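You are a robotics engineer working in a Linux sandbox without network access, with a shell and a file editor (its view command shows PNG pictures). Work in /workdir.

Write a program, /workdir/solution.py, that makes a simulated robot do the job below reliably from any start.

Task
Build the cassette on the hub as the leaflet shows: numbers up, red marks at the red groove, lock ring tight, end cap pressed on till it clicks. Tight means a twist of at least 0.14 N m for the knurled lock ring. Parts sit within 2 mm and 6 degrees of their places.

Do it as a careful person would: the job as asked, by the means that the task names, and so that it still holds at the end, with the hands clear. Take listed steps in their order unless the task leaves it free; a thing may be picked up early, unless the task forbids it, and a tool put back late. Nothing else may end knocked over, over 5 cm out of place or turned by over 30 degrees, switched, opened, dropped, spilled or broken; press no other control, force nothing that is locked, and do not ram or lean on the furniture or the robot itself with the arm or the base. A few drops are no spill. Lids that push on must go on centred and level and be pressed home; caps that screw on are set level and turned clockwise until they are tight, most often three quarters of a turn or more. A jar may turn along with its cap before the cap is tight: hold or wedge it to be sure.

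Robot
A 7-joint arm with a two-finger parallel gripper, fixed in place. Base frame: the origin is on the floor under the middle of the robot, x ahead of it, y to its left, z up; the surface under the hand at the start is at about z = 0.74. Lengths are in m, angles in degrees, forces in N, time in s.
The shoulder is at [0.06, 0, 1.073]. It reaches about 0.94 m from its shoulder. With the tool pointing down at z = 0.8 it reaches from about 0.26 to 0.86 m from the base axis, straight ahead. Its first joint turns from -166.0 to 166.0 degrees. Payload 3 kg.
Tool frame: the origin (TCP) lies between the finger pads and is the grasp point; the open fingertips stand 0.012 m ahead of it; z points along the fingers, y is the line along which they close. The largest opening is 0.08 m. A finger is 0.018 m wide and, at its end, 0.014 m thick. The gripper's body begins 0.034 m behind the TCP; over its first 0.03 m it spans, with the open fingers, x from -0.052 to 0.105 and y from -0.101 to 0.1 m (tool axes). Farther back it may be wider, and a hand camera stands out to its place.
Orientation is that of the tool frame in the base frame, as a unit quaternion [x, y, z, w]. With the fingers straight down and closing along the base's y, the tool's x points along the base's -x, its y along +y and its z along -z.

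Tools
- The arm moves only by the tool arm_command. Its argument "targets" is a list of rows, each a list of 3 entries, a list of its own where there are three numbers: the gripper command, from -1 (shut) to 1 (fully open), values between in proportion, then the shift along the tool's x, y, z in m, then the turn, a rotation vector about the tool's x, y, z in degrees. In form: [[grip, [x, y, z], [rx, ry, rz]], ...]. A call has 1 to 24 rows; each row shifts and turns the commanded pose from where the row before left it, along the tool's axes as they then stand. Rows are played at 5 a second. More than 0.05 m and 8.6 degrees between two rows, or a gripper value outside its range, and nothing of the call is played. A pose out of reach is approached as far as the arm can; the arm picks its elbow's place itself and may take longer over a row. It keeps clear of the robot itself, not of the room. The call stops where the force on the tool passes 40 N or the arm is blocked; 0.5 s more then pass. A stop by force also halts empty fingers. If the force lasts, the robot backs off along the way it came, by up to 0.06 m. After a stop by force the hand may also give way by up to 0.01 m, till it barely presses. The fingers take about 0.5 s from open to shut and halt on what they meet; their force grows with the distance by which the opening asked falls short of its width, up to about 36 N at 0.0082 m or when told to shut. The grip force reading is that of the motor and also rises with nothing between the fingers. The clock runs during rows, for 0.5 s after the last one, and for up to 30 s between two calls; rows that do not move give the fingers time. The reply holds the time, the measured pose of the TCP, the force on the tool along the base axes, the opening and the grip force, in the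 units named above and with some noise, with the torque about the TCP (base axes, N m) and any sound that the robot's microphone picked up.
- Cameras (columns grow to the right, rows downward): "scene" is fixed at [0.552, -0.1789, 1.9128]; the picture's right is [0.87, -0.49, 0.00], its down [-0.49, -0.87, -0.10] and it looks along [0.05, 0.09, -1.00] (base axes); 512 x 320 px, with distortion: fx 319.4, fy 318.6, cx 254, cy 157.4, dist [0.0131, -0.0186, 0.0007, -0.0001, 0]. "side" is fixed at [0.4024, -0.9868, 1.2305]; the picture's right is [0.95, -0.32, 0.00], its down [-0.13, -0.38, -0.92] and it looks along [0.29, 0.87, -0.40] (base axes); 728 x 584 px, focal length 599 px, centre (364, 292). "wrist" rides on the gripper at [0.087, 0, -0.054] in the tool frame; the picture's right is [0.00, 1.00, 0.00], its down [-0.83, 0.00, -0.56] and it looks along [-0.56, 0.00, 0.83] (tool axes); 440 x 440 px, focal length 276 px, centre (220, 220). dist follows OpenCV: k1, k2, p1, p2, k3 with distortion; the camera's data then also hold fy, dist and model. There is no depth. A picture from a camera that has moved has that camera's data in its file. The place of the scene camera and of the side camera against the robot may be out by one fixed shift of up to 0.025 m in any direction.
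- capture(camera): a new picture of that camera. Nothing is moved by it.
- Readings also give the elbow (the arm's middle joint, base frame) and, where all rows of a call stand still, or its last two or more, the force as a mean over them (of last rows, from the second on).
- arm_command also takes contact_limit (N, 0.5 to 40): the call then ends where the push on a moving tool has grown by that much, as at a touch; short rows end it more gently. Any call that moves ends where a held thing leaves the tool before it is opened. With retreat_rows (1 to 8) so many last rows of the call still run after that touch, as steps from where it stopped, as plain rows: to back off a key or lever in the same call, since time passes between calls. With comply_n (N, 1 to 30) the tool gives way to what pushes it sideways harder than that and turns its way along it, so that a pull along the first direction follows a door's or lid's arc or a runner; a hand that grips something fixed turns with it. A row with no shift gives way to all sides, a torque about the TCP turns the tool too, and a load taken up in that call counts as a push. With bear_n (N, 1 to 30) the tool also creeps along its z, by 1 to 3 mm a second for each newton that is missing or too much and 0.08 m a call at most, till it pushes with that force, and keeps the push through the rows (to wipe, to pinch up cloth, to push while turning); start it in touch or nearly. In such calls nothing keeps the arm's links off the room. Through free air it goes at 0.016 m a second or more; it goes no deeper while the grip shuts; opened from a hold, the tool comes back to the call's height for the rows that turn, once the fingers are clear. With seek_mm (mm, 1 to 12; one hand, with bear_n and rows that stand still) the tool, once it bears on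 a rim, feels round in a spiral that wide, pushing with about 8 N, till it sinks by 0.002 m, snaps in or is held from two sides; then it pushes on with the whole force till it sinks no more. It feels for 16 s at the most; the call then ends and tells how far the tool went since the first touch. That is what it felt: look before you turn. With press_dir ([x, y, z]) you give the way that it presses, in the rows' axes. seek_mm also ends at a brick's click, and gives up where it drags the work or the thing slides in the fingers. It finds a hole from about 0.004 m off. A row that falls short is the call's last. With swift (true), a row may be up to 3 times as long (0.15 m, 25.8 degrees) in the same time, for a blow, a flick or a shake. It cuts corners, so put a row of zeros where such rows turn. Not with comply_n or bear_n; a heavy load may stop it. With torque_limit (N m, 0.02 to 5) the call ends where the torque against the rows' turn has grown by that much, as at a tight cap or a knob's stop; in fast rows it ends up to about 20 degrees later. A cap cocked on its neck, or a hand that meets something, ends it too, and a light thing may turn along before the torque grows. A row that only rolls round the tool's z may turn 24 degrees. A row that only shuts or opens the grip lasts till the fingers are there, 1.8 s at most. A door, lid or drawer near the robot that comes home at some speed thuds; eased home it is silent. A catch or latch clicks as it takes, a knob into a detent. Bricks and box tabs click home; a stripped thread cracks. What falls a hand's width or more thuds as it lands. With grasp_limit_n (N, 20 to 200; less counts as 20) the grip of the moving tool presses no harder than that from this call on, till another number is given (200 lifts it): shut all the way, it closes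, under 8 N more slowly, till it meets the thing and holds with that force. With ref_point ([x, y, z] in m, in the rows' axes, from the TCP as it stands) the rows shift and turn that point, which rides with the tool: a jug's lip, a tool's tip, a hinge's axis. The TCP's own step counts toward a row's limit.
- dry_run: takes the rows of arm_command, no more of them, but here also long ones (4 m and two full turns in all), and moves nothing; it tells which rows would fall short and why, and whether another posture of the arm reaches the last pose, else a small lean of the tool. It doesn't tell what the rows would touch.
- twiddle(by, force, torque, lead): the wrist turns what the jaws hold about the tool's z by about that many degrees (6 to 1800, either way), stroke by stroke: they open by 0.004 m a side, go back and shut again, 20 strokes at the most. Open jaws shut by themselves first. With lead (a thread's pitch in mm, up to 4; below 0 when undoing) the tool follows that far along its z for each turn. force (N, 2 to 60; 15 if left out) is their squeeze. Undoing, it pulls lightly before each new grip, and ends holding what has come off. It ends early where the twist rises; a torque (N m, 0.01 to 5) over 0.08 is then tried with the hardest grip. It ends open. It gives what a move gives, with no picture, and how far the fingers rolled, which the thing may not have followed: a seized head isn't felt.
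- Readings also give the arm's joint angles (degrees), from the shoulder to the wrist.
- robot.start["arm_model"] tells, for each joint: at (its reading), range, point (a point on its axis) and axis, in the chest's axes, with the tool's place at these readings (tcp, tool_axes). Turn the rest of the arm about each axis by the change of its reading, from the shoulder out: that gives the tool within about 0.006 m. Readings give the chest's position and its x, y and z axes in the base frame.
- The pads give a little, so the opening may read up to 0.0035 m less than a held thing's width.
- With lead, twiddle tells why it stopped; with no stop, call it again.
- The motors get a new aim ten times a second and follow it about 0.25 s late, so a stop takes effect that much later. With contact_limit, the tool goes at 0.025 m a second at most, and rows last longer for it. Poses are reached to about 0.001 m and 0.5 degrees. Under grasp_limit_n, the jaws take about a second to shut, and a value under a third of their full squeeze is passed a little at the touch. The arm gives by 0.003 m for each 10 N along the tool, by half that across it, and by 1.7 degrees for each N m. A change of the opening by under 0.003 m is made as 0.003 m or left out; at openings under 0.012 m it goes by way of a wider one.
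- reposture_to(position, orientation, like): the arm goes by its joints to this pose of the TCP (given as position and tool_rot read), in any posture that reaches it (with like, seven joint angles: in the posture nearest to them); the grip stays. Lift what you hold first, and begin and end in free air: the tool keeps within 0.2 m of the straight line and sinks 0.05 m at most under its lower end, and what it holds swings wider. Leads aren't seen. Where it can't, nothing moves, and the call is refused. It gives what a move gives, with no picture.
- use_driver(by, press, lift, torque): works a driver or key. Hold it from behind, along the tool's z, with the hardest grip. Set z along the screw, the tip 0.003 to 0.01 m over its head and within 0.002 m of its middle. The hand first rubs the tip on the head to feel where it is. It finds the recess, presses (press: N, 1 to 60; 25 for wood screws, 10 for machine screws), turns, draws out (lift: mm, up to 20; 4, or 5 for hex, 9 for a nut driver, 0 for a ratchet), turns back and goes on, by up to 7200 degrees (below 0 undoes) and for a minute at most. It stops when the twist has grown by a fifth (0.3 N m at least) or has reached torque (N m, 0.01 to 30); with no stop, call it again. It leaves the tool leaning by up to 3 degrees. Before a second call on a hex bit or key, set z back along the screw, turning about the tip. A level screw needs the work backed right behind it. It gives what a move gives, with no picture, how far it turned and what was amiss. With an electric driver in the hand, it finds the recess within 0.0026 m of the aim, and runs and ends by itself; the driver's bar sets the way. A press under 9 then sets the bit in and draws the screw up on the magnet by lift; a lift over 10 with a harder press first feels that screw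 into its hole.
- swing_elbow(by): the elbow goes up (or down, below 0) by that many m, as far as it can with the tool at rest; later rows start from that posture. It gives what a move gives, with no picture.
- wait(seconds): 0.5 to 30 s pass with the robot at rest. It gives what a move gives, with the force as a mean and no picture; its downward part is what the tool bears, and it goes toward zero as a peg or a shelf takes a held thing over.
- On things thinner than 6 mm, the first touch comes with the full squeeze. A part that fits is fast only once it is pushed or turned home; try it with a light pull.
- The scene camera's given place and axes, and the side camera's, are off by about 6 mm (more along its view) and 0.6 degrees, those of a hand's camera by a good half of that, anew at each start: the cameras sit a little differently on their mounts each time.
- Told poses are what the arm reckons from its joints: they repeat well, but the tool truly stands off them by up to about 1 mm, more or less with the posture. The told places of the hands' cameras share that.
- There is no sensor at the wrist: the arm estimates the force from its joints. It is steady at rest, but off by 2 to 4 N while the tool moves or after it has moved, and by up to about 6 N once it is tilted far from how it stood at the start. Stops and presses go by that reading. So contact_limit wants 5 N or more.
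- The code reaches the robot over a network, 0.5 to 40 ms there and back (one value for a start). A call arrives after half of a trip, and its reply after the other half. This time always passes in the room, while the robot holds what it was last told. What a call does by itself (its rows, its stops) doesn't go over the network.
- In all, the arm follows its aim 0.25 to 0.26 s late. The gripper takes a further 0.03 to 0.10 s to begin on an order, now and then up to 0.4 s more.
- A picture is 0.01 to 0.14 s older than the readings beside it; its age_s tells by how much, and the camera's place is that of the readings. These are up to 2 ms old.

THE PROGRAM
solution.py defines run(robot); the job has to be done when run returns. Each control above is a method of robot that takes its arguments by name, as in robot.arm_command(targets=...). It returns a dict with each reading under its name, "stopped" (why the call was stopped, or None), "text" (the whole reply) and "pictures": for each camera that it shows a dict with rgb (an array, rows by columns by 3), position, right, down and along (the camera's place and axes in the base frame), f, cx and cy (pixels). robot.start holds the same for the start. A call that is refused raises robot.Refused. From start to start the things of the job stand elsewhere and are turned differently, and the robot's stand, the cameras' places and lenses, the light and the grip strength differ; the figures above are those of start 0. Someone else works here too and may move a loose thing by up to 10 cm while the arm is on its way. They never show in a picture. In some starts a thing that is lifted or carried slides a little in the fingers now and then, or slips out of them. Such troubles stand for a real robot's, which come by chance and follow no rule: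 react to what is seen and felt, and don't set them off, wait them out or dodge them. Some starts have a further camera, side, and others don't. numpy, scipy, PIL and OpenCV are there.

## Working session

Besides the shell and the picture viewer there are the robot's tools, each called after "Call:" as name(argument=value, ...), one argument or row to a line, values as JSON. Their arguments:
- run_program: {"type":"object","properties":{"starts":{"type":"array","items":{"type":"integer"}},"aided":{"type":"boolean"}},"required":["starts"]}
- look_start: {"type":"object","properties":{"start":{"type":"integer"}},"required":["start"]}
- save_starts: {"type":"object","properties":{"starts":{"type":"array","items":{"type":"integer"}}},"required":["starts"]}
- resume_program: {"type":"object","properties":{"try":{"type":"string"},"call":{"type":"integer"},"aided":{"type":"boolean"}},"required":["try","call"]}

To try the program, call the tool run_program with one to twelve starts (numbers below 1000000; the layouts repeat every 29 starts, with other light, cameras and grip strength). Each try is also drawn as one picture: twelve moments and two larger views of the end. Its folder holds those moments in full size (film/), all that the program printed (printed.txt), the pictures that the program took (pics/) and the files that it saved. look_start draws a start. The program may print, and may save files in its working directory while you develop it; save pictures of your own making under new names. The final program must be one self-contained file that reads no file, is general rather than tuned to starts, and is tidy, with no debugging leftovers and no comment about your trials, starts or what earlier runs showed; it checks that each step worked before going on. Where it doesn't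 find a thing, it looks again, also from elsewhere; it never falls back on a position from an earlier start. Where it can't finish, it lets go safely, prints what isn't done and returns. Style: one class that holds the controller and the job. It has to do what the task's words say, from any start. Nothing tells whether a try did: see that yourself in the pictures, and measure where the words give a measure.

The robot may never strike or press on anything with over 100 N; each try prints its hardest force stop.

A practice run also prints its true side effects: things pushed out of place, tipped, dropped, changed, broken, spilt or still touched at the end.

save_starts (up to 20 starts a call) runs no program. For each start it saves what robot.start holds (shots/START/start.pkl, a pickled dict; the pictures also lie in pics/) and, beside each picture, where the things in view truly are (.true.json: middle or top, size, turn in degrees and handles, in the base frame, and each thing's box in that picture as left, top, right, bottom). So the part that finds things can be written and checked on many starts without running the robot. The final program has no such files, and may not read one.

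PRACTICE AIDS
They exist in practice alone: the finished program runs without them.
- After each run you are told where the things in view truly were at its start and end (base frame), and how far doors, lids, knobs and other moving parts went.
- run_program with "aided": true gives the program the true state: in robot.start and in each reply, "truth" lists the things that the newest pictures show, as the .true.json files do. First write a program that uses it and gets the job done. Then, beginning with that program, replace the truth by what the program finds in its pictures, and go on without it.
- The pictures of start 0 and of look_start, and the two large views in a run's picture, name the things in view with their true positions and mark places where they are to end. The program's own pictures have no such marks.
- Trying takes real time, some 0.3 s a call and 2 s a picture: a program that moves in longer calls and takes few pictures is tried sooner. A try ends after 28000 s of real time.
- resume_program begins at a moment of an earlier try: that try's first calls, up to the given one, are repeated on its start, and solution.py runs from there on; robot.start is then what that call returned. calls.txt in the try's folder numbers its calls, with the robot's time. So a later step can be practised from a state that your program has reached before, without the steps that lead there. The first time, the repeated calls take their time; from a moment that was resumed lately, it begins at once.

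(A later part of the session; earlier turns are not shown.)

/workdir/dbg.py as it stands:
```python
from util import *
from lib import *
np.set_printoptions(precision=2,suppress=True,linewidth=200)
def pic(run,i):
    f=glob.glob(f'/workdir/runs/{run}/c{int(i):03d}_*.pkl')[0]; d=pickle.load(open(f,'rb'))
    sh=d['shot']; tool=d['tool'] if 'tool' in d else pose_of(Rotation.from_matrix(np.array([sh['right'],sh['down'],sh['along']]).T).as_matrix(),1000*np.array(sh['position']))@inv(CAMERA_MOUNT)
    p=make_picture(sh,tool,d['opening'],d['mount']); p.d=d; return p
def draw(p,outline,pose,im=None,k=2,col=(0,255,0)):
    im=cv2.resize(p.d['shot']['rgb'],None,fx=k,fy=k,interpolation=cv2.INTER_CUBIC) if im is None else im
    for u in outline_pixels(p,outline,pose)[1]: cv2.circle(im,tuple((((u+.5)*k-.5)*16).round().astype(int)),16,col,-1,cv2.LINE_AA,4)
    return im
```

```bash
cd /workdir && cat src/g_job.py | head -420
```

```text
# ---------------------------------------------------------------- the controller and the job

TRAVEL = HUB_RIM + 90   # height of the empty fingers on the way between places
ATTEMPTS = 18           # for each part, counting those that only move it or turn it over

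# Rounds of views over the table: azimuth, distance from the shoulder, the hand's yaw against the azimuth, its pitch.
SURVEYS = [[(azimuth, 570, 0, 18) for azimuth in (28, -8, -42)],
           [(azimuth, 640, 180, 30) for azimuth in (-40, -8, 24)],
           [(azimuth, 480, 0, 25) for azimuth in (50, 12, -26, -62)]]


class CassetteBuilder:
    """Drives the arm through the leaflet's steps and checks each of them in the wrist camera."""

    def __init__(self, robot):
        self.robot = robot
        start, model = robot.start, robot.start['arm_model']
        chest = pose_of(np.transpose(start['chest axes']), 1000 * np.array(start['chest position']))
        self.arm = Record(at=np.array(model['at']), range=np.array(model['range']),
                          axes=[chest[:3, :3] @ axis / norm(axis) for axis in model['axis']],
                          points=apply(chest, 1000 * np.array(model['point'])),
                          tool=chest @ pose_of(np.transpose(model['tool_axes']), 1000 * np.array(model['tcp'])))
        self.steps = leaflet()
        self.done = 0               # steps finished
        self.rounds = 0             # rounds of views taken
        self.mount = CAMERA_MOUNT
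        self.hub = self.table_hue = None
        self.sightings, self.pegs = [], []
        self.load = None            # what is in the fingers: the part, its pose in the tool, where it was taken
        self.last_at = None         # where the part of this step was when the hand last had or missed it
        self.misses = []            # tool poses of the grips that failed in this step
        self.drags = []             # where the part lay, the way and the tool pose of each drag in this step
        self.clicks = 0
        self.read(start)
        self.aim = self.tool        # the commanded pose, from which rows count
        self.asked = 80.0           # the commanded opening

    # ------------------------------------------------------------ controller

    def read(self, reply):
        self.reply = reply
        self.tool = pose_of(Rotation.from_quat(reply['tool_rot']).as_matrix(), 1000 * np.array(reply['position']))
        self.opening = 1000 * reply['opening']
        self.clicks += 'snap' in str(reply.get('heard'))
        if reply.get('stopped'): print('    STOP', reply['stopped'][:75], self.tool[:3, 3].round(1), reply['ft_force'])  #D
        if reply.get('heard'): print('    HEARD', reply['heard'])  #D
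        if self.load:
            self.last_at = (self.tool @ self.load.pose)[:3, 3]
            if self.opening < self.load.part.squeeze + 2:
                print('    LOST', self.load.part.name, self.last_at.round())  #D
                self.load = None

    def play(self, rows, **limits):
        grip = float(np.clip(self.asked / 40 - 1, -1, 1))
        self.read(self.robot.arm_command(targets=[[grip, *row] for row in rows], **limits))
        if self.reply['stopped']:
            self.aim = self.tool
        return not self.reply['stopped']

    def move(self, *goals, step=40.0, step_angle=8.0, **limits):
        """Goes straight from goal to goal; tells whether it got there, with what it held."""
        rows, aims, load = [], [self.aim], self.load
        for goal in goals:
            for pose in between(aims[-1], goal, step, step_angle):
                change = inv(aims[-1]) @ pose
                way, swing = change[:3, 3].round(1), turn_vector(change).round(1)
                rows.append([(way / 1000).tolist(), swing.tolist()])
                aims.append(aims[-1] @ shift(*way) @ turn(swing))
        self.aim = aims[-1]
        arrived = all(self.play(rows[i:i + 24], **limits) for i in range(0, len(rows), 24))
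        if self.load is not load:
            return False
        if arrived and gap(self.aim, self.tool) > 18:  # a joint is at its limit
            print('    SHORT', np.round(self.reply['joint angles']), self.reply['text'][:300])  #D
            self.aim = self.tool
            return False
        if arrived or 'left the tool' not in self.reply['stopped']:
            return arrived
        # The part has only slid in the fingers.
        passed = np.argmin([gap(aim, self.tool) for aim in aims])
        return self.move(*aims[passed + 1:] or aims[-1:], step=step, **limits)

    def rise(self, by, **how):
        return self.move(shift(z=by) @ self.aim, **how)

    def jaws(self, opening):
        self.load = None
        if opening != self.asked:
            self.asked = opening
            self.play([[[0, 0, 0], [0, 0, 0]]] * 3)

    def hop(self, goal, joints):
        try:
            self.read(self.robot.reposture_to(position=(goal[:3, 3] / 1000).tolist(), like=joints.tolist(),
                                              orientation=Rotation.from_matrix(goal[:3, :3]).as_quat().tolist()))
        except self.robot.Refused as e:
            print('    REFUSED', e, np.round(self.reply['joint angles']), joints.round())  #D
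            return False
        self.aim = self.tool if self.reply['stopped'] else goal
        return not self.reply['stopped']

    def travel(self, goal):
        """Goes up to the travelling height and over to the goal, or to above it; tells whether it got there."""
        load, goal = self.load, at_height(goal, max(goal[2, 3], TRAVEL))
        joints = posture(self.arm, goal)[1]
        if joints is None: print('    no posture')  #D
        if joints is None or self.aim[2, 3] < TRAVEL - 5 and not self.move(at_height(self.aim, TRAVEL), step=25):
            return False
        for most in (60, 30, 20):
            start = np.array(self.reply['joint angles'])
            hops = 1 + int(abs(joints - start)[1:6].max() / most)
            for between_joints in np.linspace(start, joints, hops + 1)[1:-1]:
                via = forward(self.arm, between_joints)[0]
                if self.load is load:
                    self.hop(at_height(via, max(via[2, 3], TRAVEL + 50)), between_joints)
            if self.load is load and self.hop(goal, joints):
                return self.load is load
        return False

    def held_points(self, sag=0.0):
        """Points on both faces of the held part, in the tool's axes; sag allows for its turning in the fingers."""
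        part = self.load.part
        faces = [circle(radius, z, 24)[:, :3] for radius in np.linspace(0, part.radius, 5)
                 for z in (sag * part.radius, -part.thickness - sag * part.radius)]
        return apply(self.load.pose, np.vstack(faces))

    def clear_over(self, tool, *more):
        """The tool pose at the least height at which the hand, its load and more points pass well over everything."""
        points = np.vstack([apply(tool, np.vstack([HAND_BODY, fingers(self.opening), self.held_points(0.15)])), *more])
        obstacles = np.vstack([self.obstacles([]), (0, 0, np.inf, ON_PEG + 2)])
        over = norm(points[:, None, :2] - obstacles[:, :2], axis=2) < obstacles[:, 2] + 15
        return shift(z=(obstacles[:, 3] + 12 - points[:, 2:])[over].max()) @ tool

    def carry(self, goal):
        """Takes the held part to the goal, no higher than it has to go, so that it cannot fall far."""
        start, end = np.array(self.reply['joint angles']), posture(self.arm, goal)[1]
        if end is None:
            return False
        postures = np.linspace(start, end, 1 + int(max(len(between(self.aim, goal, 9, 2)), *abs(end - start) / 2)))
        way = [self.aim, *(forward(self.arm, joints)[0] for joints in postures[1:-1]), goal]
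        heights = maximum_filter1d([self.clear_over(tool, forearm(self.arm, joints))[2, 3]
                                    for tool, joints in zip(way, postures)], 9)
        path = [at_height(way[i], heights[i]) for i in (*range(0, len(way) - 1, 4), -1)]
        if self.move(*path, goal, step=48, step_angle=8.4):
            return True
        if self.load: print('    CARRY stopped', np.round(self.reply['joint angles']))  #D
        return bool(self.load) and self.travel(goal) and self.move(goal, step=20)

    def strain(self, tool, roll=0.0):
        """How near a tool pose brings the joints to their limits and the forearm to the hub.

        roll is the weight of each degree that the last joint has to turn to get there.
        """
        strain, joints = posture(self.arm, tool)
        if joints is None or self.hub is None:
            return strain
        room = clearance(forearm(self.arm, joints), self.obstacles([]))
        strain += 6 * max(0, 1 - room / 40) ** 2 if room > 12 else np.inf
        return strain + roll * abs(joints[6] - self.reply['joint angles'][6])

    def azimuth(self, place):
        return heading(place - self.arm.points[0])

    def from_hub(self, place):
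        return norm(place[:2] - self.hub[:2, 3])

    def obstacles(self, pegs):
        """The hub with what is on it, the loose parts and these pegs, as upright cylinders."""
        on_hub = HUB_BULK + [(part.radius, top) for part, top in self.steps[:self.done]]
        return np.array([(*self.hub[:2, 3], radius, self.hub[2, 3] + top) for radius, top in on_hub]
                        + [(*seen.pose[:2, 3], seen.part.radius, seen.pose[2, 3]) for seen in self.sightings]
                        + [(*peg, radius, top) for peg in pegs for radius, top in ((21, ON_PEG - 2), (16, ON_PEG))])

    # ------------------------------------------------------------ looking

    def shoot(self):
        return self.robot.capture(camera='wrist')['pictures']['wrist'], self.tool, self.opening

    def look(self):
        return make_picture(*self.shoot(), self.mount)

    def view_of(self, place, distance, yaw, pitch):
        """The tool pose that has the place in the middle of the picture."""
        return shift(*place) @ pose_of((hand(yaw, pitch) @ self.mount)[:3, :3]) @ shift(z=-distance) @ inv(self.mount)

    def look_at(self, place, distance, side=None):
        """A picture of a place from above it, or from a little to one side; as near as the arm can get."""
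        self.jaws(80)
        aside = np.eye(4) if side is None else shift(*apply(turn(Z, side), (0.32 * distance, 0, 0)))
        outward = self.azimuth(place)
        for farther in (1, 1.4, 2):
            for yaw, pitch in ((outward, 25), (outward, 10), (outward + 180, 30), (outward, -15)):
                tool = aside @ self.view_of(place, distance * farther, yaw, pitch)
                bulk = apply(tool, np.vstack([HAND_BODY, fingers(80)]))
                if ((self.hub is None or clearance(bulk, self.obstacles(self.pegs)) > 8)
                        and self.strain(tool) < 3 and self.travel(tool) and self.move(tool)):
                    return self.look()
        return self.look()

    def tour(self):
        """Shots of the table from the next round of viewpoints."""
        self.jaws(80)
        shots = []
        for azimuth, out, yaw, pitch in SURVEYS[self.rounds % len(SURVEYS)]:
            place = self.arm.points[0] * [1, 1, 0] + apply(turn(Z, azimuth), (out, 0, ON_PEG))
            if self.travel(self.view_of(place, 420, azimuth + yaw, pitch)):
                shots.append(self.shoot())
        self.rounds += 1
        return shots

    def take_stock(self, pictures):
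        """Notes where the parts that are still wanted lie as they were laid out."""
        wanted = {part.name: part for part, _ in self.steps[self.done:]}.values()
        found = [seen for picture in pictures for part in wanted
                 for seen in find(picture, part, middle_of(picture, part.lies_at), 360)]
        self.sightings = sort_out([seen for seen in found if self.from_hub(seen.pose[:3, 3]) > 40])
        self.pegs += [seen.pose[:2, 3] for seen in self.sightings if seen.part.lies_at >= ON_PEG
                      and all(norm(seen.pose[:2, 3] - peg) > 40 for peg in self.pegs)]
        print('  stock', [(s.part.name[:3], *s.pose[:2, 3].round().astype(int).tolist(), round(float(s.score), 2)) for s in self.sightings])  #D

    def get_bearings(self):
        """Calibrates the camera on the fingers, then finds the hub and the parts."""
        shots = []
        for _ in SURVEYS:
            shots += self.tour()
            narrow = []
            for opening in (45, 12):
                self.jaws(opening)
                narrow.append(self.shoot())
            self.mount, score = calibrate([make_picture(*shot) for shot in shots[-3:] + narrow])
            print('cal', (inv(CAMERA_MOUNT) @ self.mount)[:3, 3].round(2), turn_vector(inv(CAMERA_MOUNT) @ self.mount).round(2), round(score, 2))  #D
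            pictures = [make_picture(*shot, self.mount) for shot in shots]
            hubs = sort_out([seen for each in pictures for seen in find(each, HUB, middle_of(each, HUB_RIM), 240)])
            if score > 0.6 and any(self.measure_hub(seen.pose) for seen in hubs[:2]):
                self.table_hue = np.median([hue_of(picture.tones[:300]) for picture in pictures], (0, 1, 2))
                return self.take_stock(pictures)
        raise RuntimeError('the hub was not found')

    def measure_hub(self, hub):
        """Sets the hub's pose from views all round it and one that faces its groove; tells whether it is the hub."""
        def view(side):
            picture = self.look_at(hub[:3, 3], 140, side)
            return picture, hub_in(picture, hub, reach=6)

        views = [view(side) for side in (70, 180, 290)]
        groove, _ = max((groove_angle(*each) for each in views), key=lambda found: found[1])
        views.append(view(groove))
        hub = level(np.mean([pose[:3, 3] for _, pose in views], 0))
        outlines = [(picture, hub_outline(picture, hub)) for picture, _ in views]
        hub = fit(outlines, hub, (3, 3, 3, 0.01, 0.01, 0.01), (2, 1.5, 1))
        groove, red = groove_angle(views[-1][0], hub_in(views[-1][0], hub))
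        print('hub', hub[:3, 3].round(2), 'groove %.1f red %.2f' % (groove % 360, red), [round(float(agreement(*view, hub)), 2) for view in outlines])  #D
        if red > 0.1 and np.mean([agreement(*each, hub) for each in outlines]) > 0.5:
            self.hub = level(hub[:3, 3], groove)
        return self.hub is not None

    def inspect(self, part, place, spread=0):
        """A close look from two sides: the part as it lies near a place, or up to spread over or under it, or None."""
        sides = self.azimuth(place) + np.array([115, -115])
        if 20 < self.from_hub(place) < 150:
            sides = heading(place - self.hub[:3, 3]) + np.array([50, -50])
        pictures = [self.look_at(place, 160, side) for side in sides]
        pose = settle(pictures, part, place, spread)
        score, coloured = match(pictures, part, pose), any(has_colour(each, part, pose) for each in pictures)
        print('    INSPECT', place.round(), '->', pose[:3, 3].round(1), 'lean %.0f sc %.2f' % (lean(pose), score), coloured)  #D
        if not (is_match(score, part, pose) and coloured) or self.is_noted(pictures[0], pose):
            return None
        if part is END_CAP and (lean(pose) > 110 or lean(pose) > 70 and pose[:2, 2] @ (pose - self.hub)[:2, 3] < 0):
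            pose = pose @ shift(z=-part.thickness) @ turn(X, 180)  # its ends are alike
        if lean(pose) < 2:
            pose = level(pose[:3, 3], heading(pose[:3, 0]))
        elif part.round:
            pose = pose @ turn(Z, heading(pose[2, :2]))  # x up the slope, so that some grips have the jaws level
        upturned = bool(part.teeth) and not any(shows_mark(picture, part, pose) for picture in pictures)
        if part.teeth: print('    mark', [round(float(max(mark_redness(p, pose @ turn(Z, 360 * t / part.teeth)) for t in range(part.teeth))), 2) for p in pictures], 'UPTURNED' * upturned)  #D
        return Record(part=part, pose=pose, score=score, picture=pictures[0], upturned=upturned)

    def is_noted(self, picture, pose):
        """Whether what shows at this pose is one of the parts that still wait for their turn."""
        return any(norm(in_line(picture, pose, seen.pose[2, 3]) - seen.pose[:3, 3]) < 4 for seen in self.sightings)

    def pick_out(self, part, picture, place):
        """Follows up the likeliest signs of a fallen part in a picture from above a place."""
        lying = [level((*place[:2], z + part.thickness)) for z in (TABLE, BOARD, ON_PEG - 2)]
        rough = hunches(picture, part, lying, 340, 30)
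        rough += hunches(picture, part, tilted(part, (*place[:2], BOARD + 10), 60 if part.round else 41), 90, 4)
        if self.done and self.from_hub(place) < 200:
            rough = [pose for pose in rough if self.from_hub(in_line(picture, pose, self.hub[2, 3] - 38)) > 58]
            on_stack = self.hub @ shift(z=self.steps[self.done - 1][1] + part.thickness + 2)
            rough += hunches(picture, part, [on_stack], 80, 4)
        rough = [Record(part=part, pose=pose, score=match([picture], part, pose)) for pose in rough
                 if has_colour(picture, part, pose) and not self.is_noted(picture, pose)]
        rough += [Record(part=part, pose=level(on_plane(picture, pixel, BOARD + 4)), score=part.least)
                  for pixel in (patches(picture, part, BOARD)[:2] if part.tall else [])]
        rough = sort_out(rough, 8)
        print('    hunches', [(*s.pose[:3, 3].round().astype(int).tolist(), round(float(s.score), 2)) for s in rough[:5]])  #D
        for hunch in rough[:2]:
            seen = hunch.score > part.least - 0.17 and self.inspect(part, hunch.pose[:3, 3])
            if seen:
                return Record(**{**vars(seen), 'picture': picture})
        return None

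    def search(self, part, place):
        """Looks for a part that fell or was moved: on the hub if it was near there, and round the place."""
        if self.from_hub(place) < 45 and place[2] > HUB_RIM - 50:
            high, low = max(part.thickness, 3), min(self.steps[self.done][1] + 6, 3)
            seen = self.inspect(part, self.hub[:3, 3] + Z * (high + low) / 2, (high - low) / 2 + 2)
            if seen:
                return seen
        for side in (None, 100, 260, 180, 0):
            seen = self.pick_out(part, self.look_at(np.r_[place[:2], BOARD], 350, side), place)
            if seen:
                return seen
        return None

    def noted(self, part):
        """Takes the best sighting of the part off the list."""
        index = next((index for index, seen in enumerate(self.sightings) if seen.part is part), None)
        return None if index is None else self.sightings.pop(index)

    def locate(self, part):
        """The part: where it was last, or where it was noted, or wherever more rounds over the table show it."""
        seen = self.last_at is not None and self.search(part, self.last_at) or self.noted(part)
        for _ in SURVEYS:
            if not seen:
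                pictures = [make_picture(*shot, self.mount) for shot in self.tour()]
                self.take_stock(pictures)
                seen = self.noted(part)
                for picture in pictures:
                    seen = seen or self.pick_out(part, picture, middle_of(picture, BOARD)[:3, 3])
        if not seen:
            raise RuntimeError(f'the {part.name} was not found')
        self.last_at = seen.pose[:3, 3]
        return seen

    # ------------------------------------------------------------ taking things

    def headroom(self, part):
        """How far under the part's top face the fingers may reach, so as to stay over the stack when they let go."""
        if part.tall:
            return np.inf
        tops = [top for each, top in self.steps[:self.done] if each.teeth]
        return release_height(part) - max(tops, default=-np.inf)

    def is_fallen(self, seen):
        """Whether a part lies neither as it was laid out nor on the hub."""
        return seen.pose[2, 3] < HUB_RIM - 60 and (lean(seen.pose) > 3 or abs(seen.pose[2, 3] - seen.part.lies_at) > 3)

    def choose_grip(self, seen):
        """The firmest grip that leaves the hand room and the arm at ease, and is least like those that missed."""
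        part, pose = seen.part, seen.pose
        others = [peg for peg in self.pegs if norm(peg - pose[:2, 3]) > 6 or self.is_fallen(seen)]
        on_peg = len(others) < len(self.pegs)
        underside = min(apply(pose, circle(part.radius - 2, z)[:, :3])[:, 2].min() for z in (0, -part.thickness))
        obstacles = self.obstacles(others)
        ground = np.vstack([obstacles, [(*peg, 60, BOARD) for peg in self.pegs] + [(0, 0, np.inf, TABLE)]])
        options = []
        for drawback, grip in part.grips:
            if not (5 if on_peg and part.round else 0) < depth_of(grip) < self.headroom(part):
                continue
            tool = pose @ grip
            tips = apply(tool, fingers(part.opening, part.width)) + Z * 1.5
            room, finger_room = clearance(apply(tool, HAND_BODY), ground), clearance(tips, obstacles)
            cost = drawback + 2 * max(0, 1 - room / 25) ** 2 + 2 * max(0, 1 - finger_room / 3)
            cost += abs(pitch_to_right(seen, inv(grip)) - 15) / 15 if is_toppled(seen) else lean(tool @ turn(X, 180)) / 100
            cost += sum(2 * (norm(turn_vector(inv(tool) @ miss)) < 25) for miss in self.misses)
            if underside < TABLE + 4:
                prints = box((-12, 12), (part.width / 2 + 9, part.opening / 2 + 20), (12, 12))
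                prints = apply(tool, np.vstack([prints, prints * [1, -1, 1]])) * [1, 1, 0] + Z * (TABLE + 5)
                cost += (2 if part.pinched else 8) * (1 - bare(seen.picture, prints, self.table_hue).mean())
            if room > 3 and finger_room > 0 and tips[:, 2].min() > (BOARD if on_peg else underside):
                options.append((cost, grip))
        best, least = None, np.inf
        for cost, grip in sorted(options, key=lambda option: option[0]):
            on_hub = [self.hub @ grip] * (2 if part.teeth and not seen.upturned else 0)
            for each in [pose @ grip, at_height(pose @ grip, TRAVEL)] + on_hub:
                cost += self.strain(each) / 2 if cost < least - 0.01 else np.inf
            if cost < least:
                best, least = grip, cost
        if best is None: print('  NOGRIP', part.name, len(options))  #D
        if best is not None: print('  grip %s cost %.2f depth %.1f room %.0f %.1f yaw %.0f pitch %.0f' % (part.name, least, depth_of(best), clearance(apply(pose @ best, HAND_BODY), ground), clearance(apply(pose @ best, fingers(part.opening, part.width)) + Z * 1.5, obstacles), heading(-(seen.pose @ best)[:3, 0]), pitch_for(inv(best)[:3, 2])))  #D
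        return best

    def home_in(self, seen, grip):
        """Brings the open fingers down to just over the part; gives its exact pose, or None if it is not there."""
        part, pose = seen.part, seen.pose
        if not (self.travel(pose @ grip) and self.move(shift(z=30) @ pose @ grip, step=30)):
            return None
        picture = self.look()
        found = find(picture, part, pose, 15) if lean(pose) < 30 else [seen]
        if not found:
            print('    not at hover')  #D
            return None
        off = heading((inv(pose) @ found[0].pose)[:3, 0])
        if part.teeth and not seen.upturned and abs(off) > 12:
            print('    mark differs')  #D
            return None
        tilt = 2 if lean(pose) > 1 else 0.01
        pose = found[0].pose @ turn(Z, -off if part.round or seen.upturned else -60 * round(off / 60))
        pose = refine([picture], part, pose, (2, 2, 2, tilt, tilt, 2))
        if part.teeth and not seen.upturned and not shows_mark(picture, part, pose):
            print('    mark does not show')  #D
            return None
        self.move(shift(z=min(depth_of(grip), 13) + 5) @ pose @ grip, step=15)
        picture = self.look()
        first = pose  #D
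        pose = refine([picture], part, pose, (2, 2, 1, tilt, tilt, 2))
        print('    hover', pose[:3, 3].round(1), 'd', (pose - seen.pose)[:3, 3].round(1), (pose - first)[:3, 3].round(1), 'lean %.1f sc %.2f %.2f' % (lean(pose), found[0].score, match([picture], part, pose)))  #D
        return pose if is_match(match([picture], part, pose), part, pose) else None

    def land(self, goal, slack):
        """Lowers the open fingers to the goal, again and with a corrected aim until they stand within the slack."""
        aim, over = goal, self.aim[2, 3] - goal[2, 3]
        for attempt in range(7):
            self.move(aim, step=2, contact_limit=9)
            off = apply(self.tool, LOW_CORNER) - apply(goal, LOW_CORNER)
            print('    down', apply(turn(Z, -heading(-goal[:3, 0])), off).round(1), 'F', self.reply['ft_force'])  #D
            if norm(off[:2]) < slack * (1 + attempt / 8) and (off[2] < 1.8 or attempt) or attempt == 6:
```

```bash
cd /workdir && sed -n 420,830p src/g_job.py
```

```text
            if norm(off[:2]) < slack * (1 + attempt / 8) and (off[2] < 1.8 or attempt) or attempt == 6:
                return
            aim = shift(*-0.6 * off[:2]) @ aim
            self.move(shift(z=over - 2) @ aim, step=4)

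    def take(self, seen, grip):
        """Grips the part and lifts it; tells whether it is in the fingers."""
        part = seen.part
        self.misses.append(seen.pose @ grip)
        self.jaws(part.opening)
        pose = self.home_in(seen, grip)
        if pose is None:
            return False
        self.land(pose @ grip, part.slack)
        if part.slide:
            self.move(shift(*apply(turn(Z, heading(-self.aim[:3, 0])), part.slide)) @ self.aim, step=0.5)
        if lean(grip @ turn(X, 180)) < 5 and not part.tall:
            self.move(shift(z=0.2) @ self.tool)  # or the fingertips scrape as they close
        if part.round:
            pose = pose @ turn(Z, heading(grip[:3, 1]) - 90)
        expected = inv(self.tool) @ pose
        self.jaws(part.squeeze)
        print('    op %.1f' % self.opening, self.reply['finger_force'])  #D
        if part.squeeze + 3 < self.opening < part.width + 3:
            self.load = Record(part=part, pose=expected, origin=pose)
            if (self.rise(8, step=2) and self.rise(25, step=15) and self.in_hand(self.look())
                    and lean(inv(expected) @ self.load.pose) < 18):
                self.misses.pop()
                return True
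        print('    take failed op %.1f' % self.opening)  #D
        self.put_back(part)
        return False

    def fetch(self, seen):
        """Takes the part, or else brings it nearer to where it can be taken; tells whether it is held, right way up."""
        grip = self.choose_grip(seen)
        if self.is_fallen(seen) and (grip is None or len(self.misses) > 2):
            self.drag(seen)
        if grip is None or len(self.misses) > 2:
            self.misses = []
            return False
        if not is_toppled(seen):
            return self.take(seen, grip)
        spot = self.free_spot(seen)
        if self.take(seen, grip):
            self.turn_over(spot, pitch_to_right(seen, self.load.pose))
        return False

    def set_down(self, goal):
        """Lowers what is held to the goal, or until it touches, and lets go."""
        part, over = self.load.part, shift(z=12) @ goal
        if self.move(over, step=25) if norm((goal - self.aim)[:2, 3]) < 5 else self.carry(over):
            self.move(goal, step=2, contact_limit=6)
        self.jaws(part.opening)

    def put_back(self, part):
        """Returns a part that is still in the fingers to where it was taken from."""
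        if self.load:
            print('    PUTBACK')  #D
            self.set_down(shift(z=0.5) @ self.load.origin @ inv(self.load.pose))
        self.jaws(part.opening)
        self.rise(25, step=10)

    def in_hand(self, picture):
        """Finds the held part in a picture, wherever it has slid; tells whether it shows."""
        if not self.load:
            return False
        part, pose, pivot = self.load.part, picture.tool @ self.load.pose, picture.tool @ shift(*LOW_CORNER)
        play, most = ((3, 1, 3, 0.5, 4, 1), 24) if part.round else ((3, 3, 3, 4, 4, 3), 36)
        slides = [pivot @ shift(x, 0, z) @ turn(Y, swing) @ inv(pivot) @ pose
                  for x in range(-9, 10) for z in range(-6, 9, 2) for swing in range(-most, most + 1, 2)]
        poses = [refine([picture], part, pose, play, (5, 4, 3, 2, 1.5)),
                 refine([picture], part, best_pose(picture, edges_of(part, pose, picture), slides), play)]
        scores = [match([picture], part, each) for each in poses]
        p = poses[int(scores[1] > scores[0] + 0.04)]  #D
        print('    held', (inv(pose) @ p)[:3, 3].round(1), turn_vector(inv(pose) @ p).round(1), 'sc', np.round(scores, 2), 'op %.1f' % self.opening)  #D
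        self.load.pose = inv(picture.tool) @ poses[int(scores[1] > scores[0] + 0.04)]
        return max(scores) > 0.3

    # ------------------------------------------------------------ making room

    def free_spot(self, seen):
        """A place on bare table with room all round it, where the hand can work past the finished stack."""
        front = self.arm.points[0] * [1, 1, 0] + apply(turn(Z, self.azimuth(self.hub[:3, 3])), (400, 0, TABLE))
        spots = around(level(front), 300, 10)[:, :3, 3]
        away = norm((spots - seen.pose[:3, 3])[:, :2], axis=1)
        free = bare(self.look_at(front, 450), spots, self.table_hue) | (away < seen.part.radius + 5)
        room = 10 * cv2.distanceTransform(np.pad(free.reshape(61, 61), 1).astype(np.uint8), cv2.DIST_L2, 5)[1:-1, 1:-1]
        margin, nearest = (90, 190) if is_toppled(seen) else (50, 160)
        merit = np.minimum(room.ravel(), seen.part.radius + margin) - away / 30
        usable = [self.from_hub(spot) > nearest and 310 < norm((spot - self.arm.points[0])[:2]) < 700 for spot in spots]
        best = np.argmax(np.where(usable, merit, -np.inf))
        print('    spot', spots[best].round(), 'room', room.ravel()[best].round())  #D
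        return spots[best]

    def lowest(self, tool):
        """The tool pose at the least height at which the hand and what it holds are clear of the table."""
        heights = [apply(tool, points)[:, 2].min() - margin
                   for points, margin in ((HAND_BODY, 5), (fingers(self.opening), 0), (self.held_points(), 0))]
        return shift(z=TABLE - min(heights)) @ tool

    def awkwardness(self, *tools):
        rooms = [clearance(apply(tool, HAND_BODY), self.obstacles(self.pegs)) for tool in tools]
        return sum(self.strain(tool, 0.003) + max(0, 20 - room) / 5 for tool, room in zip(tools, rooms))

    def set_aside(self, spot):
        """Stands what is held level on a spot of the table, turned as suits the hand and the arm."""
        goals = [self.lowest(level(spot, yaw) @ inv(self.load.pose)) for yaw in range(0, 360, 20)]
        self.set_down(min(goals, key=lambda goal: self.awkwardness(goal, at_height(goal, TRAVEL))))

    def turn_over(self, spot, upright):
        """Swings the held part towards the pitch that rights it, and lets it go low over the spot."""
        part, first = self.load.part, pitch_for(self.tool[2, :3])
        last = upright + np.clip(np.clip(upright, -20, 48) - upright, -part.rights_from, part.rights_from)
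        ways = []
        for yaw in range(0, 360, 15):
            start, middle, end = (shift(*spot) @ hand(yaw, pitch) for pitch in (first, (first + last) / 2, last))
            away = self.lowest(end) @ shift(z=-25 - part.radius)
            ways.append([self.clear_over(start), self.clear_over(middle), self.lowest(end), away,
                         at_height(away @ turn(Y, max(0, -last)), TRAVEL)])
        start, _, end, away, above = min(ways, key=lambda way: self.awkwardness(*way))
        print('    FLIP', end[:3, 3].round(), 'yaw %.0f pitch %.0f %.0f %.0f cost %.1f' % (heading(end[:3, 1]) - 90, first, last, upright, self.awkwardness(start, end, away, above)))  #D
        if self.carry(start) and self.carry(shift(z=10) @ end):
            self.move(end, step=2, contact_limit=7)
            self.look()  #D
            self.jaws(min(part.opening + 6, 80))
            self.look()  #D
            self.move(away, shift(z=50) @ away, above, step=20)
        elif self.load:
            self.set_down(self.lowest(self.aim))

    def way_out(self, seen, failed):
        """A short level shift that takes a part away from the hub and past other things, into the open."""
        middle, disc = seen.pose[:3, 3], circle(seen.part.radius + 4, 0, 24)[:, :3]
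        obstacles = self.obstacles(self.pegs)
        obstacles = obstacles[(obstacles[:, 3] > middle[2] - 8) & (obstacles[:, 3] < HUB_RIM - 60)]

        def crowding(way):
            points = np.vstack([middle + way * share + disc for share in (0.3, 0.6, 1)])
            hits = (norm(points[:, None, :2] - obstacles[:, :2], axis=2) < obstacles[:, 2]).any(1)
            steps = ~bare(seen.picture, points * [1, 1, 0] + Z * TABLE, self.table_hue)
            reach = norm((middle + way - self.arm.points[0])[:2])
            return (3 * hits.mean() + steps.mean() * (1.5 if middle[2] < BOARD + 4 else 0.2)
                    - min(self.from_hub(middle + way), 170) / 70 + max(0, abs(reach - 530) - 170) / 100
                    + sum(0.5 * (norm(way - drag.way) < 30) for drag in failed))

        return min((apply(turn(Z, angle), (45, 0, 0)) for angle in range(0, 360, 10)), key=crowding)

    def choose_hold(self, seen, way, failed):
        """(opening, tool pose, push) with a fingertip over the part's bore, or else on its rim; None if there is none."""
        part, pose = seen.part, seen.pose
        obstacles = self.obstacles([peg for peg in self.pegs if norm(peg - pose[:2, 3]) > 25])
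        ground = np.vstack([obstacles, [(*peg, 50, BOARD) for peg in self.pegs] + [(0, 0, np.inf, TABLE)]])
        outward = (pose - self.hub)[:3, 3] * [1, 1, 0] / self.from_hub(pose[:3, 3])
        rim = max(apply(pose, circle(part.radius - (8 if part.teeth else 2))[:, :3]), key=self.from_hub)
        holds = [(1.5, rim, side, 2.5) for side in (0, 1, -1)]
        if part is not END_CAP:
            holds += [(0, pose[:3, 3] + outward * (0 if part.tall else 7), side, -0.7) for side in (1, -1)]
        options = []
        for (drawback, point, side, push), yaw, pitch in product(holds, range(0, 360, 15), (-15, 15, 30, 43, 50)):
            opening = 60 * abs(side)
            tip = LOW_CORNER * [np.sign(pitch), 1, 1] + Y * side * (opening / 2 + 8)
            tool = shift(*point) @ hand(yaw, pitch) @ turn(X, 8 * side) @ shift(*-tip)
            room = min(clearance(apply(each @ tool, HAND_BODY), ground) for each in (shift(z=-4), shift(*way - 4 * Z)))
            tips = [apply(shift(*way * share) @ tool, fingers(opening)) for share in (0, 0.3, 0.6)]
            if room > 2 and clearance(np.vstack(tips), obstacles) > -1:
                again = sum(drag.push == push and norm(turn_vector(inv(tool) @ drag.tool)) < 70 for drag in failed)
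                options.append((drawback + again + max(0, 1 - room / 20) ** 2, opening, tool, push))
        options = sorted(options, key=lambda option: option[0])[:40]
        costs = [cost + self.strain(tool) + self.strain(at_height(tool, TRAVEL)) for cost, _, tool, _ in options]
        print('    DRAG', pose[:3, 3].round(), way.round(), len(options), 'cost %.1f' % min(costs, default=np.inf))  #D
        return options[np.argmin(costs)][1:] if min(costs, default=np.inf) < np.inf else None

    def drag(self, seen):
        """Draws a part that cannot be gripped a little way out; not as before if that left it where it was."""
        failed = [drag for drag in self.drags if norm(drag.start - seen.pose[:3, 3]) < 12]
        way = self.way_out(seen, failed)
        hold = self.choose_hold(seen, way, failed)
        if hold is None:
            return
        opening, tool, push = hold
        self.drags.append(Record(start=seen.pose[:3, 3], way=way, tool=tool, push=push))
        print('      tool', tool[:3, 3].round(), 'yaw %.0f pitch %.0f' % (heading(-tool[:3, 0]), pitch_for(tool[2, :3])), opening, push)  #D
        self.jaws(opening)
        if self.travel(tool) and self.move(shift(z=12) @ tool, step=20, contact_limit=15):
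            self.move(shift(z=-12) @ tool, step=1.5, contact_limit=8)
            self.look()  #D
            start = shift(z=-push) @ self.aim
            self.move(start, step=1)
            self.move(shift(*way) @ start, step=4, contact_limit=13)
            print('      dragged', (self.tool - start)[:3, 3].round(1), (start - tool)[2, 3].round(1), self.reply['ft_force'])  #D
            self.look()  #D
        self.rise(20, step=10)

    def begin(self, part):
        """Starts on a part. The lock ring and end cap are looked for afresh, as they stand loose on the table."""
        seen = part.tall and self.noted(part)
        self.last_at, self.misses, self.drags = seen.pose[:3, 3] if seen else None, [], []

    def make_room(self, part):
        """Moves the lock ring or end cap away from the hub, where the stack would keep the hand from it."""
        for _ in range(ATTEMPTS):
            seen = self.locate(part)
            if self.from_hub(seen.pose[:3, 3]) > 140 and not is_toppled(seen):
                break
            spot = None if is_toppled(seen) else self.free_spot(seen)
            if self.fetch(seen):
                self.set_aside(spot)
        self.sightings.append(seen)

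    # ------------------------------------------------------------ the stack

    def best_turn(self):
        """How to turn the held part on the hub: its mark to the groove, or else as suits the arm."""
        part = self.load.part
        turns = [turn(Z, angle) for angle in range(0, 360, 360 if part.teeth else 60 if part is GUARD else 30)]
        return min(turns, key=lambda each: self.strain(self.hub @ each @ inv(self.load.pose), 0.003))

    def thread_on(self):
        """Brings the held part down over the splines until they guide it; tells whether it is on them."""
        load, hub, twist, bias = self.load, self.hub, self.best_turn(), np.zeros(2)
        part = load.part
        side = heading(-(twist @ inv(load.pose))[:3, 0] if part.pinched else (twist @ inv(load.pose))[:3, 1])
        extra = max(part.thickness - 1.8, 0) if part.teeth else 0

        def tool(height, off=0.0, tilt=0.0):
            entry = turn(Z, side) @ shift(off, 0, height) @ turn(Y, tilt) @ turn(Z, -side)
            return shift(*bias) @ hub @ entry @ twist @ inv(load.pose)

        def sight():
            nonlocal hub
            picture = self.look()
            if not self.in_hand(picture):
                return False
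            hub = hub_in(picture, hub, picture.tool @ load.pose)
            r = inv(hub) @ picture.tool @ load.pose @ inv(twist)  #D
            print('    sight', r[:3, 3].round(1), turn_vector(r).round(1), 'hub', (hub - self.hub)[:2, 3].round(1), 'q %.2f' % agreement(picture, hub_outline(picture, hub, picture.tool @ load.pose), hub), 'e', (self.tool - self.aim)[:3, 3].round(1), 'F', self.reply['ft_force'])  #D
            return True

        if not (self.carry(tool(part.thickness + 24)) and sight()):
            return False
        for attempt in range(4):
            self.move(tool(extra + 6), step=5, contact_limit=12)
            if not sight():
                return False
            if part is GUARD:
                return self.move(tool(-33), step=5) and sight() and self.move(tool(-39), step=1)
            # The low side of the tilted bore dips outside the rim and is drawn against it; then the part is levelled.
            dip = extra - 0.4 - 0.3 * min(attempt, 2)
            self.move(tool(extra + 5, 1.2, 5.5), tool(dip + 2.2, 1.2, 5.5), tool(dip + 2, -0.9, 5.5),
                      tool(dip - 0.5, -0.7), tool(release_height(part), -0.2), step=1, step_angle=1.5)
            if not sight():
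                return False
            off = (self.tool @ load.pose - hub)[:3, 3]
            if off[2] + 0.29 * lean(self.tool @ load.pose) < release_height(part) + 1.7:
                return True
            print('    BLOCKED', apply(turn(Z, -side) @ inv(level((0, 0, 0), heading(hub[:3, 0]))), off).round(1))  #D
            bias = np.clip(bias - 0.6 * off[:2], -1, 1)
        self.jaws(part.opening)  # it stays on the rim, round the axle, to be gripped anew
        return False

    def is_seated(self, part, top, guided=True):
        """Whether the part shows on its seat; one that was not guided there has to show so from two sides."""
        if self.from_hub(self.last_at) > 45:
            return False
        if guided and shows_seated(self.look(), part, self.hub, top):
            return True
        pictures = [self.look_at(self.hub[:3, 3], 140, self.azimuth(self.hub[:3, 3]) + side) for side in (110, 180, 250)]
        return sum(shows_seated(picture, part, self.hub, top) for picture in pictures) >= (1 if guided else 2)

    def is_jammed(self, seen):
        """Whether a sprocket has gone on the splines askew."""
        off = inv(self.hub) @ seen.pose
        return seen.part.teeth and not seen.upturned and norm(off[:2, 3]) < 2 and off[2, 3] < -0.5 and abs(heading(off[:3, 0])) < 4

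    def push_level(self, seen):
        """Presses lightly on the high side of a sprocket on the splines, so that it slides down."""
        high = heading(-seen.pose[:3, 2])
        point = apply(seen.pose @ turn(Z, high - heading(seen.pose[:3, 0])), (seen.part.radius - 8, 0, 0))
        tool = min((shift(*point) @ hand(high + yaw, 20) @ shift(*-LOW_CORNER) for yaw in range(-90, 91, 30)),
                   key=self.strain)
        self.jaws(0)
        print('    PUSH', seen.pose[:3, 3].round(1), lean(seen.pose))  #D
        if self.travel(tool) and self.move(shift(z=8) @ tool, step=20):
            self.move(at_height(tool, tool[2, 3] - point[2] + seen.pose[2, 3] - 1), step=1.5, contact_limit=10)
        self.move(at_height(self.aim, self.hub[2, 3] + 30), step=10)

    def stack(self, part, top):
        """Puts the guard, the shim, a spacer or a sprocket on the hub."""
        for attempt in range(ATTEMPTS):
            seen, guided = self.locate(part), False
            if self.is_jammed(seen) and attempt % 3:
                self.push_level(seen)
            elif not self.fetch(seen):
                continue
            elif guided := self.thread_on():
                self.jaws(part.opening)
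                self.move(at_height(self.aim, self.hub[2, 3] + 30), step=10)
            else:
                print('    NOTON op %.1f' % self.opening)  #D
                self.put_back(part)
            if self.is_seated(part, top, guided):
                return
        raise RuntimeError(f'the {part.name} did not go on')

    # ------------------------------------------------------------ lock ring and end cap

    def over_axle(self):
        """Holds the lock ring or end cap upright over the axle; gives the pose that it has there at the rim's height."""
        load, axis = self.load, level(self.hub[:3, 3], self.azimuth(self.hub[:3, 3]) + 45)
        hover = shift(z=load.part.thickness + 30)
        picture = self.carry(hover @ axis @ inv(load.pose)) and self.look()
        if not (picture and self.in_hand(picture)):
            return None
        if load.part is LOCK_RING:
            axis = hub_in(picture, axis)
        else:
            top = shift(z=self.steps[self.done - 1][1])
            ring = best_pose(picture, LOCK_RING.outline, around(axis @ top, 1.8, 0.3))
            axis = fit([(picture, LOCK_RING.outline)], ring, (2, 2, 0.05, 0.01, 0.01, 0.01), (1.5, 1)) @ inv(top)
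        print('    axis', (axis - self.hub)[:2, 3].round(1))  #D
        return axis if self.move(hover @ axis @ inv(load.pose), step=3, step_angle=3) else None

    def tighten(self, axis, top):
        """Turns the lock ring clockwise until the twist has twice risen to well over what is asked."""
        tight = 0
        for turns in range(14):
            self.move(shift(z=max(top + 0.5, LOCK_RING.thickness - 1 - turns)) @ axis @ LOCK_RING.grips[0][1], step=2)
            self.read(self.robot.twiddle(by=360, lead=1.0, torque=0.25, force=20))
            self.aim, self.asked = self.tool, self.opening
            print('    tw', (self.tool - axis @ LOCK_RING.grips[0][1])[:3, 3].round(1), self.reply.get('fingers rolled'))  #D
            tight = tight + 1 if 'torque asked' in (self.reply['stopped'] or '') else 0
            if tight == 2:
                break
        self.jaws(60)
        self.rise(35, step=15)
        return tight == 2

    def screw_on(self, part, top):
        """Sets the lock ring level on its thread and turns it until it is tight."""
        for _ in range(ATTEMPTS):
            if not self.fetch(self.locate(part)):
                continue
            axis = self.over_axle()
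            if axis is None or not self.move(shift(z=part.thickness + 4) @ axis @ inv(self.load.pose), step=5):
                self.put_back(part)
                continue
            self.move(shift(z=part.thickness) @ axis @ inv(self.load.pose), step=1)
            print('    ring at', (self.last_at - axis[:3, 3]).round(1), self.reply['ft_force'])  #D
            self.jaws(part.opening)
            if self.tighten(axis, top) and self.is_seated(part, top):
                return
        raise RuntimeError('the lock ring is not tight')

    def push_home(self, axis, top):
        """Presses the held end cap down the axle; tells whether it clicked."""
        load, clicks = self.load, self.clicks
        self.move(shift(z=top + 15) @ axis @ inv(load.pose), step=5)
        for height in np.arange(top + 13, top - 10, -1.5):
            clicked = self.clicks > clicks
            if not (self.load and self.move(shift(z=height) @ axis @ inv(load.pose), step=1)):
                break
            if clicked or self.reply['ft_force'][2] > 32:
                break
        print('    cap', (self.tool @ load.pose - axis)[:3, 3].round(1), round(height, 1), self.reply['ft_force'], self.clicks > clicks)  #D
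        self.move(self.tool)
        return self.clicks > clicks

    def press_on(self, part, top):
        """Presses the end cap on the axle until it clicks."""
        for _ in range(ATTEMPTS):
            if not (self.load or self.fetch(self.locate(part))):
                continue
            axis = self.over_axle()
            if axis is None:
                self.put_back(part)
            elif self.push_home(axis, top):
                self.jaws(part.opening + 10)
                self.rise(30, step=15)
                if self.is_seated(part, top):
                    return
        raise RuntimeError('the end cap did not click on')

    # ------------------------------------------------------------ the whole job

    def build(self):
        try:
            self.get_bearings()
            for part in (LOCK_RING, END_CAP):
                self.begin(part)
                self.make_room(part)
            for part, top in self.steps:
                print('*', part.name, self.reply['clock'])  #D
                action = self.screw_on if part is LOCK_RING else self.press_on if part is END_CAP else self.stack
                self.begin(part)
                action(part, top)
                self.done += 1
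        except Exception as trouble:
            print(f'Stopped: {trouble}. Not done:', ', '.join(part.name for part, _ in self.steps[self.done:]))
            if self.load:
                self.put_back(self.load.part)
        else:
            print('The cassette is built: lock ring tight, end cap clicked on.')
        self.move(at_height(self.aim, max(self.aim[2, 3], TRAVEL + 40)))


def run(robot):
    CassetteBuilder(robot).build()
```

```bash
cd /workdir && time python3 smoke.py 036_start104 2>&1 | tail -90 | cut -c1-200
```

```text
    down [-0.  0. -0.] F [0, 0, 0]
    op 41.2 0
   carry rows 14 turn 30 dist 390 t 0.3 max strain 0.0 j7 [44, 44, 45, 47, 51]
    sight [ 0.  -0.  26.3] [-0.  0. -0.] hub [0. 0.] q 0.01 e [ 0. -0.  0.] F [0, 0, 0]
    sight [0. 0. 6.] [-0.  0. -0.] hub [0. 0.] q 0.04 e [ 0. -0.  0.] F [0, 0, 0]
    sight [ 0.2 -0.  -2.2] [-0.  0. -0.] hub [0. 0.] q -0.07 e [ 0. -0.  0.] F [0, 0, 0]
* 20T sprocket 189.60000000000002
  grip 20T sprocket cost 0.68 depth 2.0 room 17 31.1 yaw 56 pitch 40
    down [0. 0. 0.] F [0, 0, 0]
    op 6.0 0
   carry rows 15 turn 56 dist 385 t 0.3 max strain 0.0 j7 [-52, -41, -30, -17, -3]
    sight [-0.   0.  25.8] [ 0.  0. -0.] hub [0. 0.] q 0.02 e [ 0.  0. -0.] F [0, 0, 0]
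    sight [-0. -0.  6.] [ 0.  0. -0.] hub [0. 0.] q -0.04 e [ 0.  0. -0.] F [0, 0, 0]
    sight [ 0.2 -0.  -2.2] [ 0.  0. -0.] hub [0. 0.] q -0.04 e [ 0.  0. -0.] F [0, 0, 0]
* spacer 207.4
  grip spacer cost 1.56 depth 13.0 room 20 10.2 yaw 120 pitch 30
    down [-0.  0.  0.] F [0, 0, 0]
    op 41.2 0
   carry rows 11 turn 30 dist 275 t 0.2 max strain 0.1 j7 [-45, -49, -54, -58]
    sight [-0.   0.  26.3] [-0. -0. -0.] hub [0. 0.] q 0.01 e [ 0. -0. -0.] F [0, 0, 0]
    sight [-0.  0.  6.] [-0. -0. -0.] hub [0. 0.] q 0.04 e [ 0. -0. -0.] F [0, 0, 0]
    sight [-0.2 -0.  -2.2] [-0. -0. -0.] hub [0. 0.] q -0.07 e [ 0. -0. -0.] F [0, 0, 0]
* 18T sprocket 222.60000000000002
  grip 18T sprocket cost 1.44 depth 13.0 room 29 26.4 yaw 68 pitch 30
    down [-0.   0.  -0.1] F [0, 0, 0]
    op 73.6 0
   carry rows 16 turn 23 dist 423 t 0.3 max strain 0.0 j7 [-26, -26, -26, -28, -30]
    sight [ 0.  -0.  25.8] [-0. -0.  0.] hub [0. 0.] q 0.01 e [ 0.  0. -0.] F [0, 0, 0]
    sight [ 0. -0.  6.] [-0. -0.  0.] hub [0. 0.] q 0.04 e [ 0.  0. -0.] F [0, 0, 0]
    sight [-0.1  0.1 -2.2] [-0. -0.  0.] hub [0. 0.] q -0.07 e [ 0.  0. -0.] F [0, 0, 0]
* spacer 240.20000000000002
  grip spacer cost 1.75 depth 11.0 room 22 12.0 yaw 140 pitch 30
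    down [-0. -0.  0.] F [0, 0, 0]
    op 41.2 0
   carry rows 10 turn 20 dist 216 t 0.2 max strain 0.1 j7 [-48, -60, -72]
    sight [-0.   0.  26.3] [0. 0. 0.] hub [0. 0.] q 0.01 e [ 0. -0.  0.] F [0, 0, 0]
    sight [ 0. -0.  6.] [0. 0. 0.] hub [0. 0.] q 0.10 e [ 0. -0.  0.] F [0, 0, 0]
    sight [-0.2 -0.1 -2.2] [0. 0. 0.] hub [0. 0.] q -0.02 e [ 0. -0.  0.] F [0, 0, 0]
* 16T sprocket 256.6
  grip 16T sprocket cost 1.68 depth 11.0 room 20 29.1 yaw -49 pitch 30
    down [ 0. -0. -0.] F [0, 0, 0]
    op 66.2 0
   carry rows 11 turn 59 dist 202 t 0.2 max strain 0.0 j7 [14, 6, -1, -10]
    sight [-0.  -0.  25.8] [-0.  0. -0.] hub [0. 0.] q 0.01 e [0. 0. 0.] F [0, 0, 0]
    sight [ 0.  -0.1  6. ] [-0.  0. -0.] hub [0. 0.] q 0.09 e [0. 0. 0.] F [0, 0, 0]
    sight [-0.1  0.2 -2.2] [-0.  0. -0.] hub [0. 0.] q -0.02 e [0. 0. 0.] F [0, 0, 0]
* spacer 273.0
  grip spacer cost 2.07 depth 7.2 room 25 22.1 yaw 60 pitch 30
    down [-0. -0. -0.] F [0, 0, 0]
    op 41.2 0
   carry rows 16 turn 30 dist 406 t 0.2 max strain 0.0 j7 [-16, -16, -18, -20, -22]
    sight [-0.  -0.  26.3] [ 0. -0. -0.] hub [0. 0.] q 0.01 e [-0. -0. -0.] F [0, 0, 0]
    sight [ 0. -0.  6.] [ 0. -0. -0.] hub [0. 0.] q 0.04 e [-0. -0. -0.] F [0, 0, 0]
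    sight [-0.1  0.2 -2.2] [ 0. -0. -0.] hub [0. 0.] q 0.07 e [-0. -0. -0.] F [0, 0, 0]
* 14T sprocket 289.0
  grip 14T sprocket cost 2.10 depth 7.2 room 22 9.9 yaw 58 pitch 30
    down [0. 0. 0.] F [0, 0, 0]
    op 58.1 0
   carry rows 14 turn 8 dist 326 t 0.2 max strain 0.0 j7 [-21, -24, -28, -33]
    sight [ 0.   0.  25.8] [-0.  0. -0.] hub [0. 0.] q 0.00 e [0. 0. 0.] F [0, 0, 0]
    sight [ 0. -0.  6.] [-0.  0. -0.] hub [0. 0.] q 0.04 e [0. 0. 0.] F [0, 0, 0]
    sight [-0.1  0.1 -2.2] [-0.  0. -0.] hub [0. 0.] q 0.08 e [0. 0. 0.] F [0, 0, 0]
* 12T sprocket 304.40000000000003
  grip 12T sprocket cost 2.26 depth 6.2 room 26 32.3 yaw -54 pitch 30
    down [ 0. -0. -0.] F [0, 0, 0]
    op 50.4 0
   carry rows 12 turn 24 dist 301 t 0.2 max strain 0.0 j7 [15, 14, 15, 16]
    sight [-0.  -0.  28.1] [ 0.  0. -0.] hub [0. 0.] q 0.00 e [0. 0. 0.] F [0, 0, 0]
    sight [-0.  -0.   8.3] [ 0.  0. -0.] hub [0. 0.] q 0.04 e [0. 0. 0.] F [0, 0, 0]
    sight [0.1 0.2 1.1] [ 0.  0. -0.] hub [0. 0.] q 0.04 e [0. 0. 0.] F [0, 0, 0]
* lock ring 319.20000000000005
  grip lock ring cost 0.49 depth 7.0 room 27 48.7 yaw 30 pitch -0
    down [0. 0. 0.] F [0, 0, 0]
    op 37.1 0
   carry rows 10 turn 10 dist 219 t 0.2 max strain 0.1 j7 [-40, -42, -44]
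    axis [0. 0.]
    ring at [-0.   0.  13.6] [0, 0, 0]
    STOP torque asked [600.3 -49.8 907.4] [0, 0, 0]
    tw [-0.   0.  12.6] None
    STOP torque asked [600.3 -49.8 906.4] [0, 0, 0]
    tw [-0.   0.  11.6] None
* end cap 334.6
  grip end cap cost 0.36 depth 10.0 room 30 34.0 yaw -60 pitch -0
    down [ 0. -0.  0.] F [0, 0, 0]
    op 19.2 0
   carry rows 16 turn 100 dist 220 t 0.3 max strain 0.1 j7 [58, 38, 18, 0, -19, -38]
    axis [0. 0.]
    cap [-0.  -0.  13.7] 13.7 [0, 0, 0] False
The cassette is built: lock ring tight, end cap clicked on.
283 1770
real	0m43.984s
user	0m43.639s
sys	0m0.759s
```

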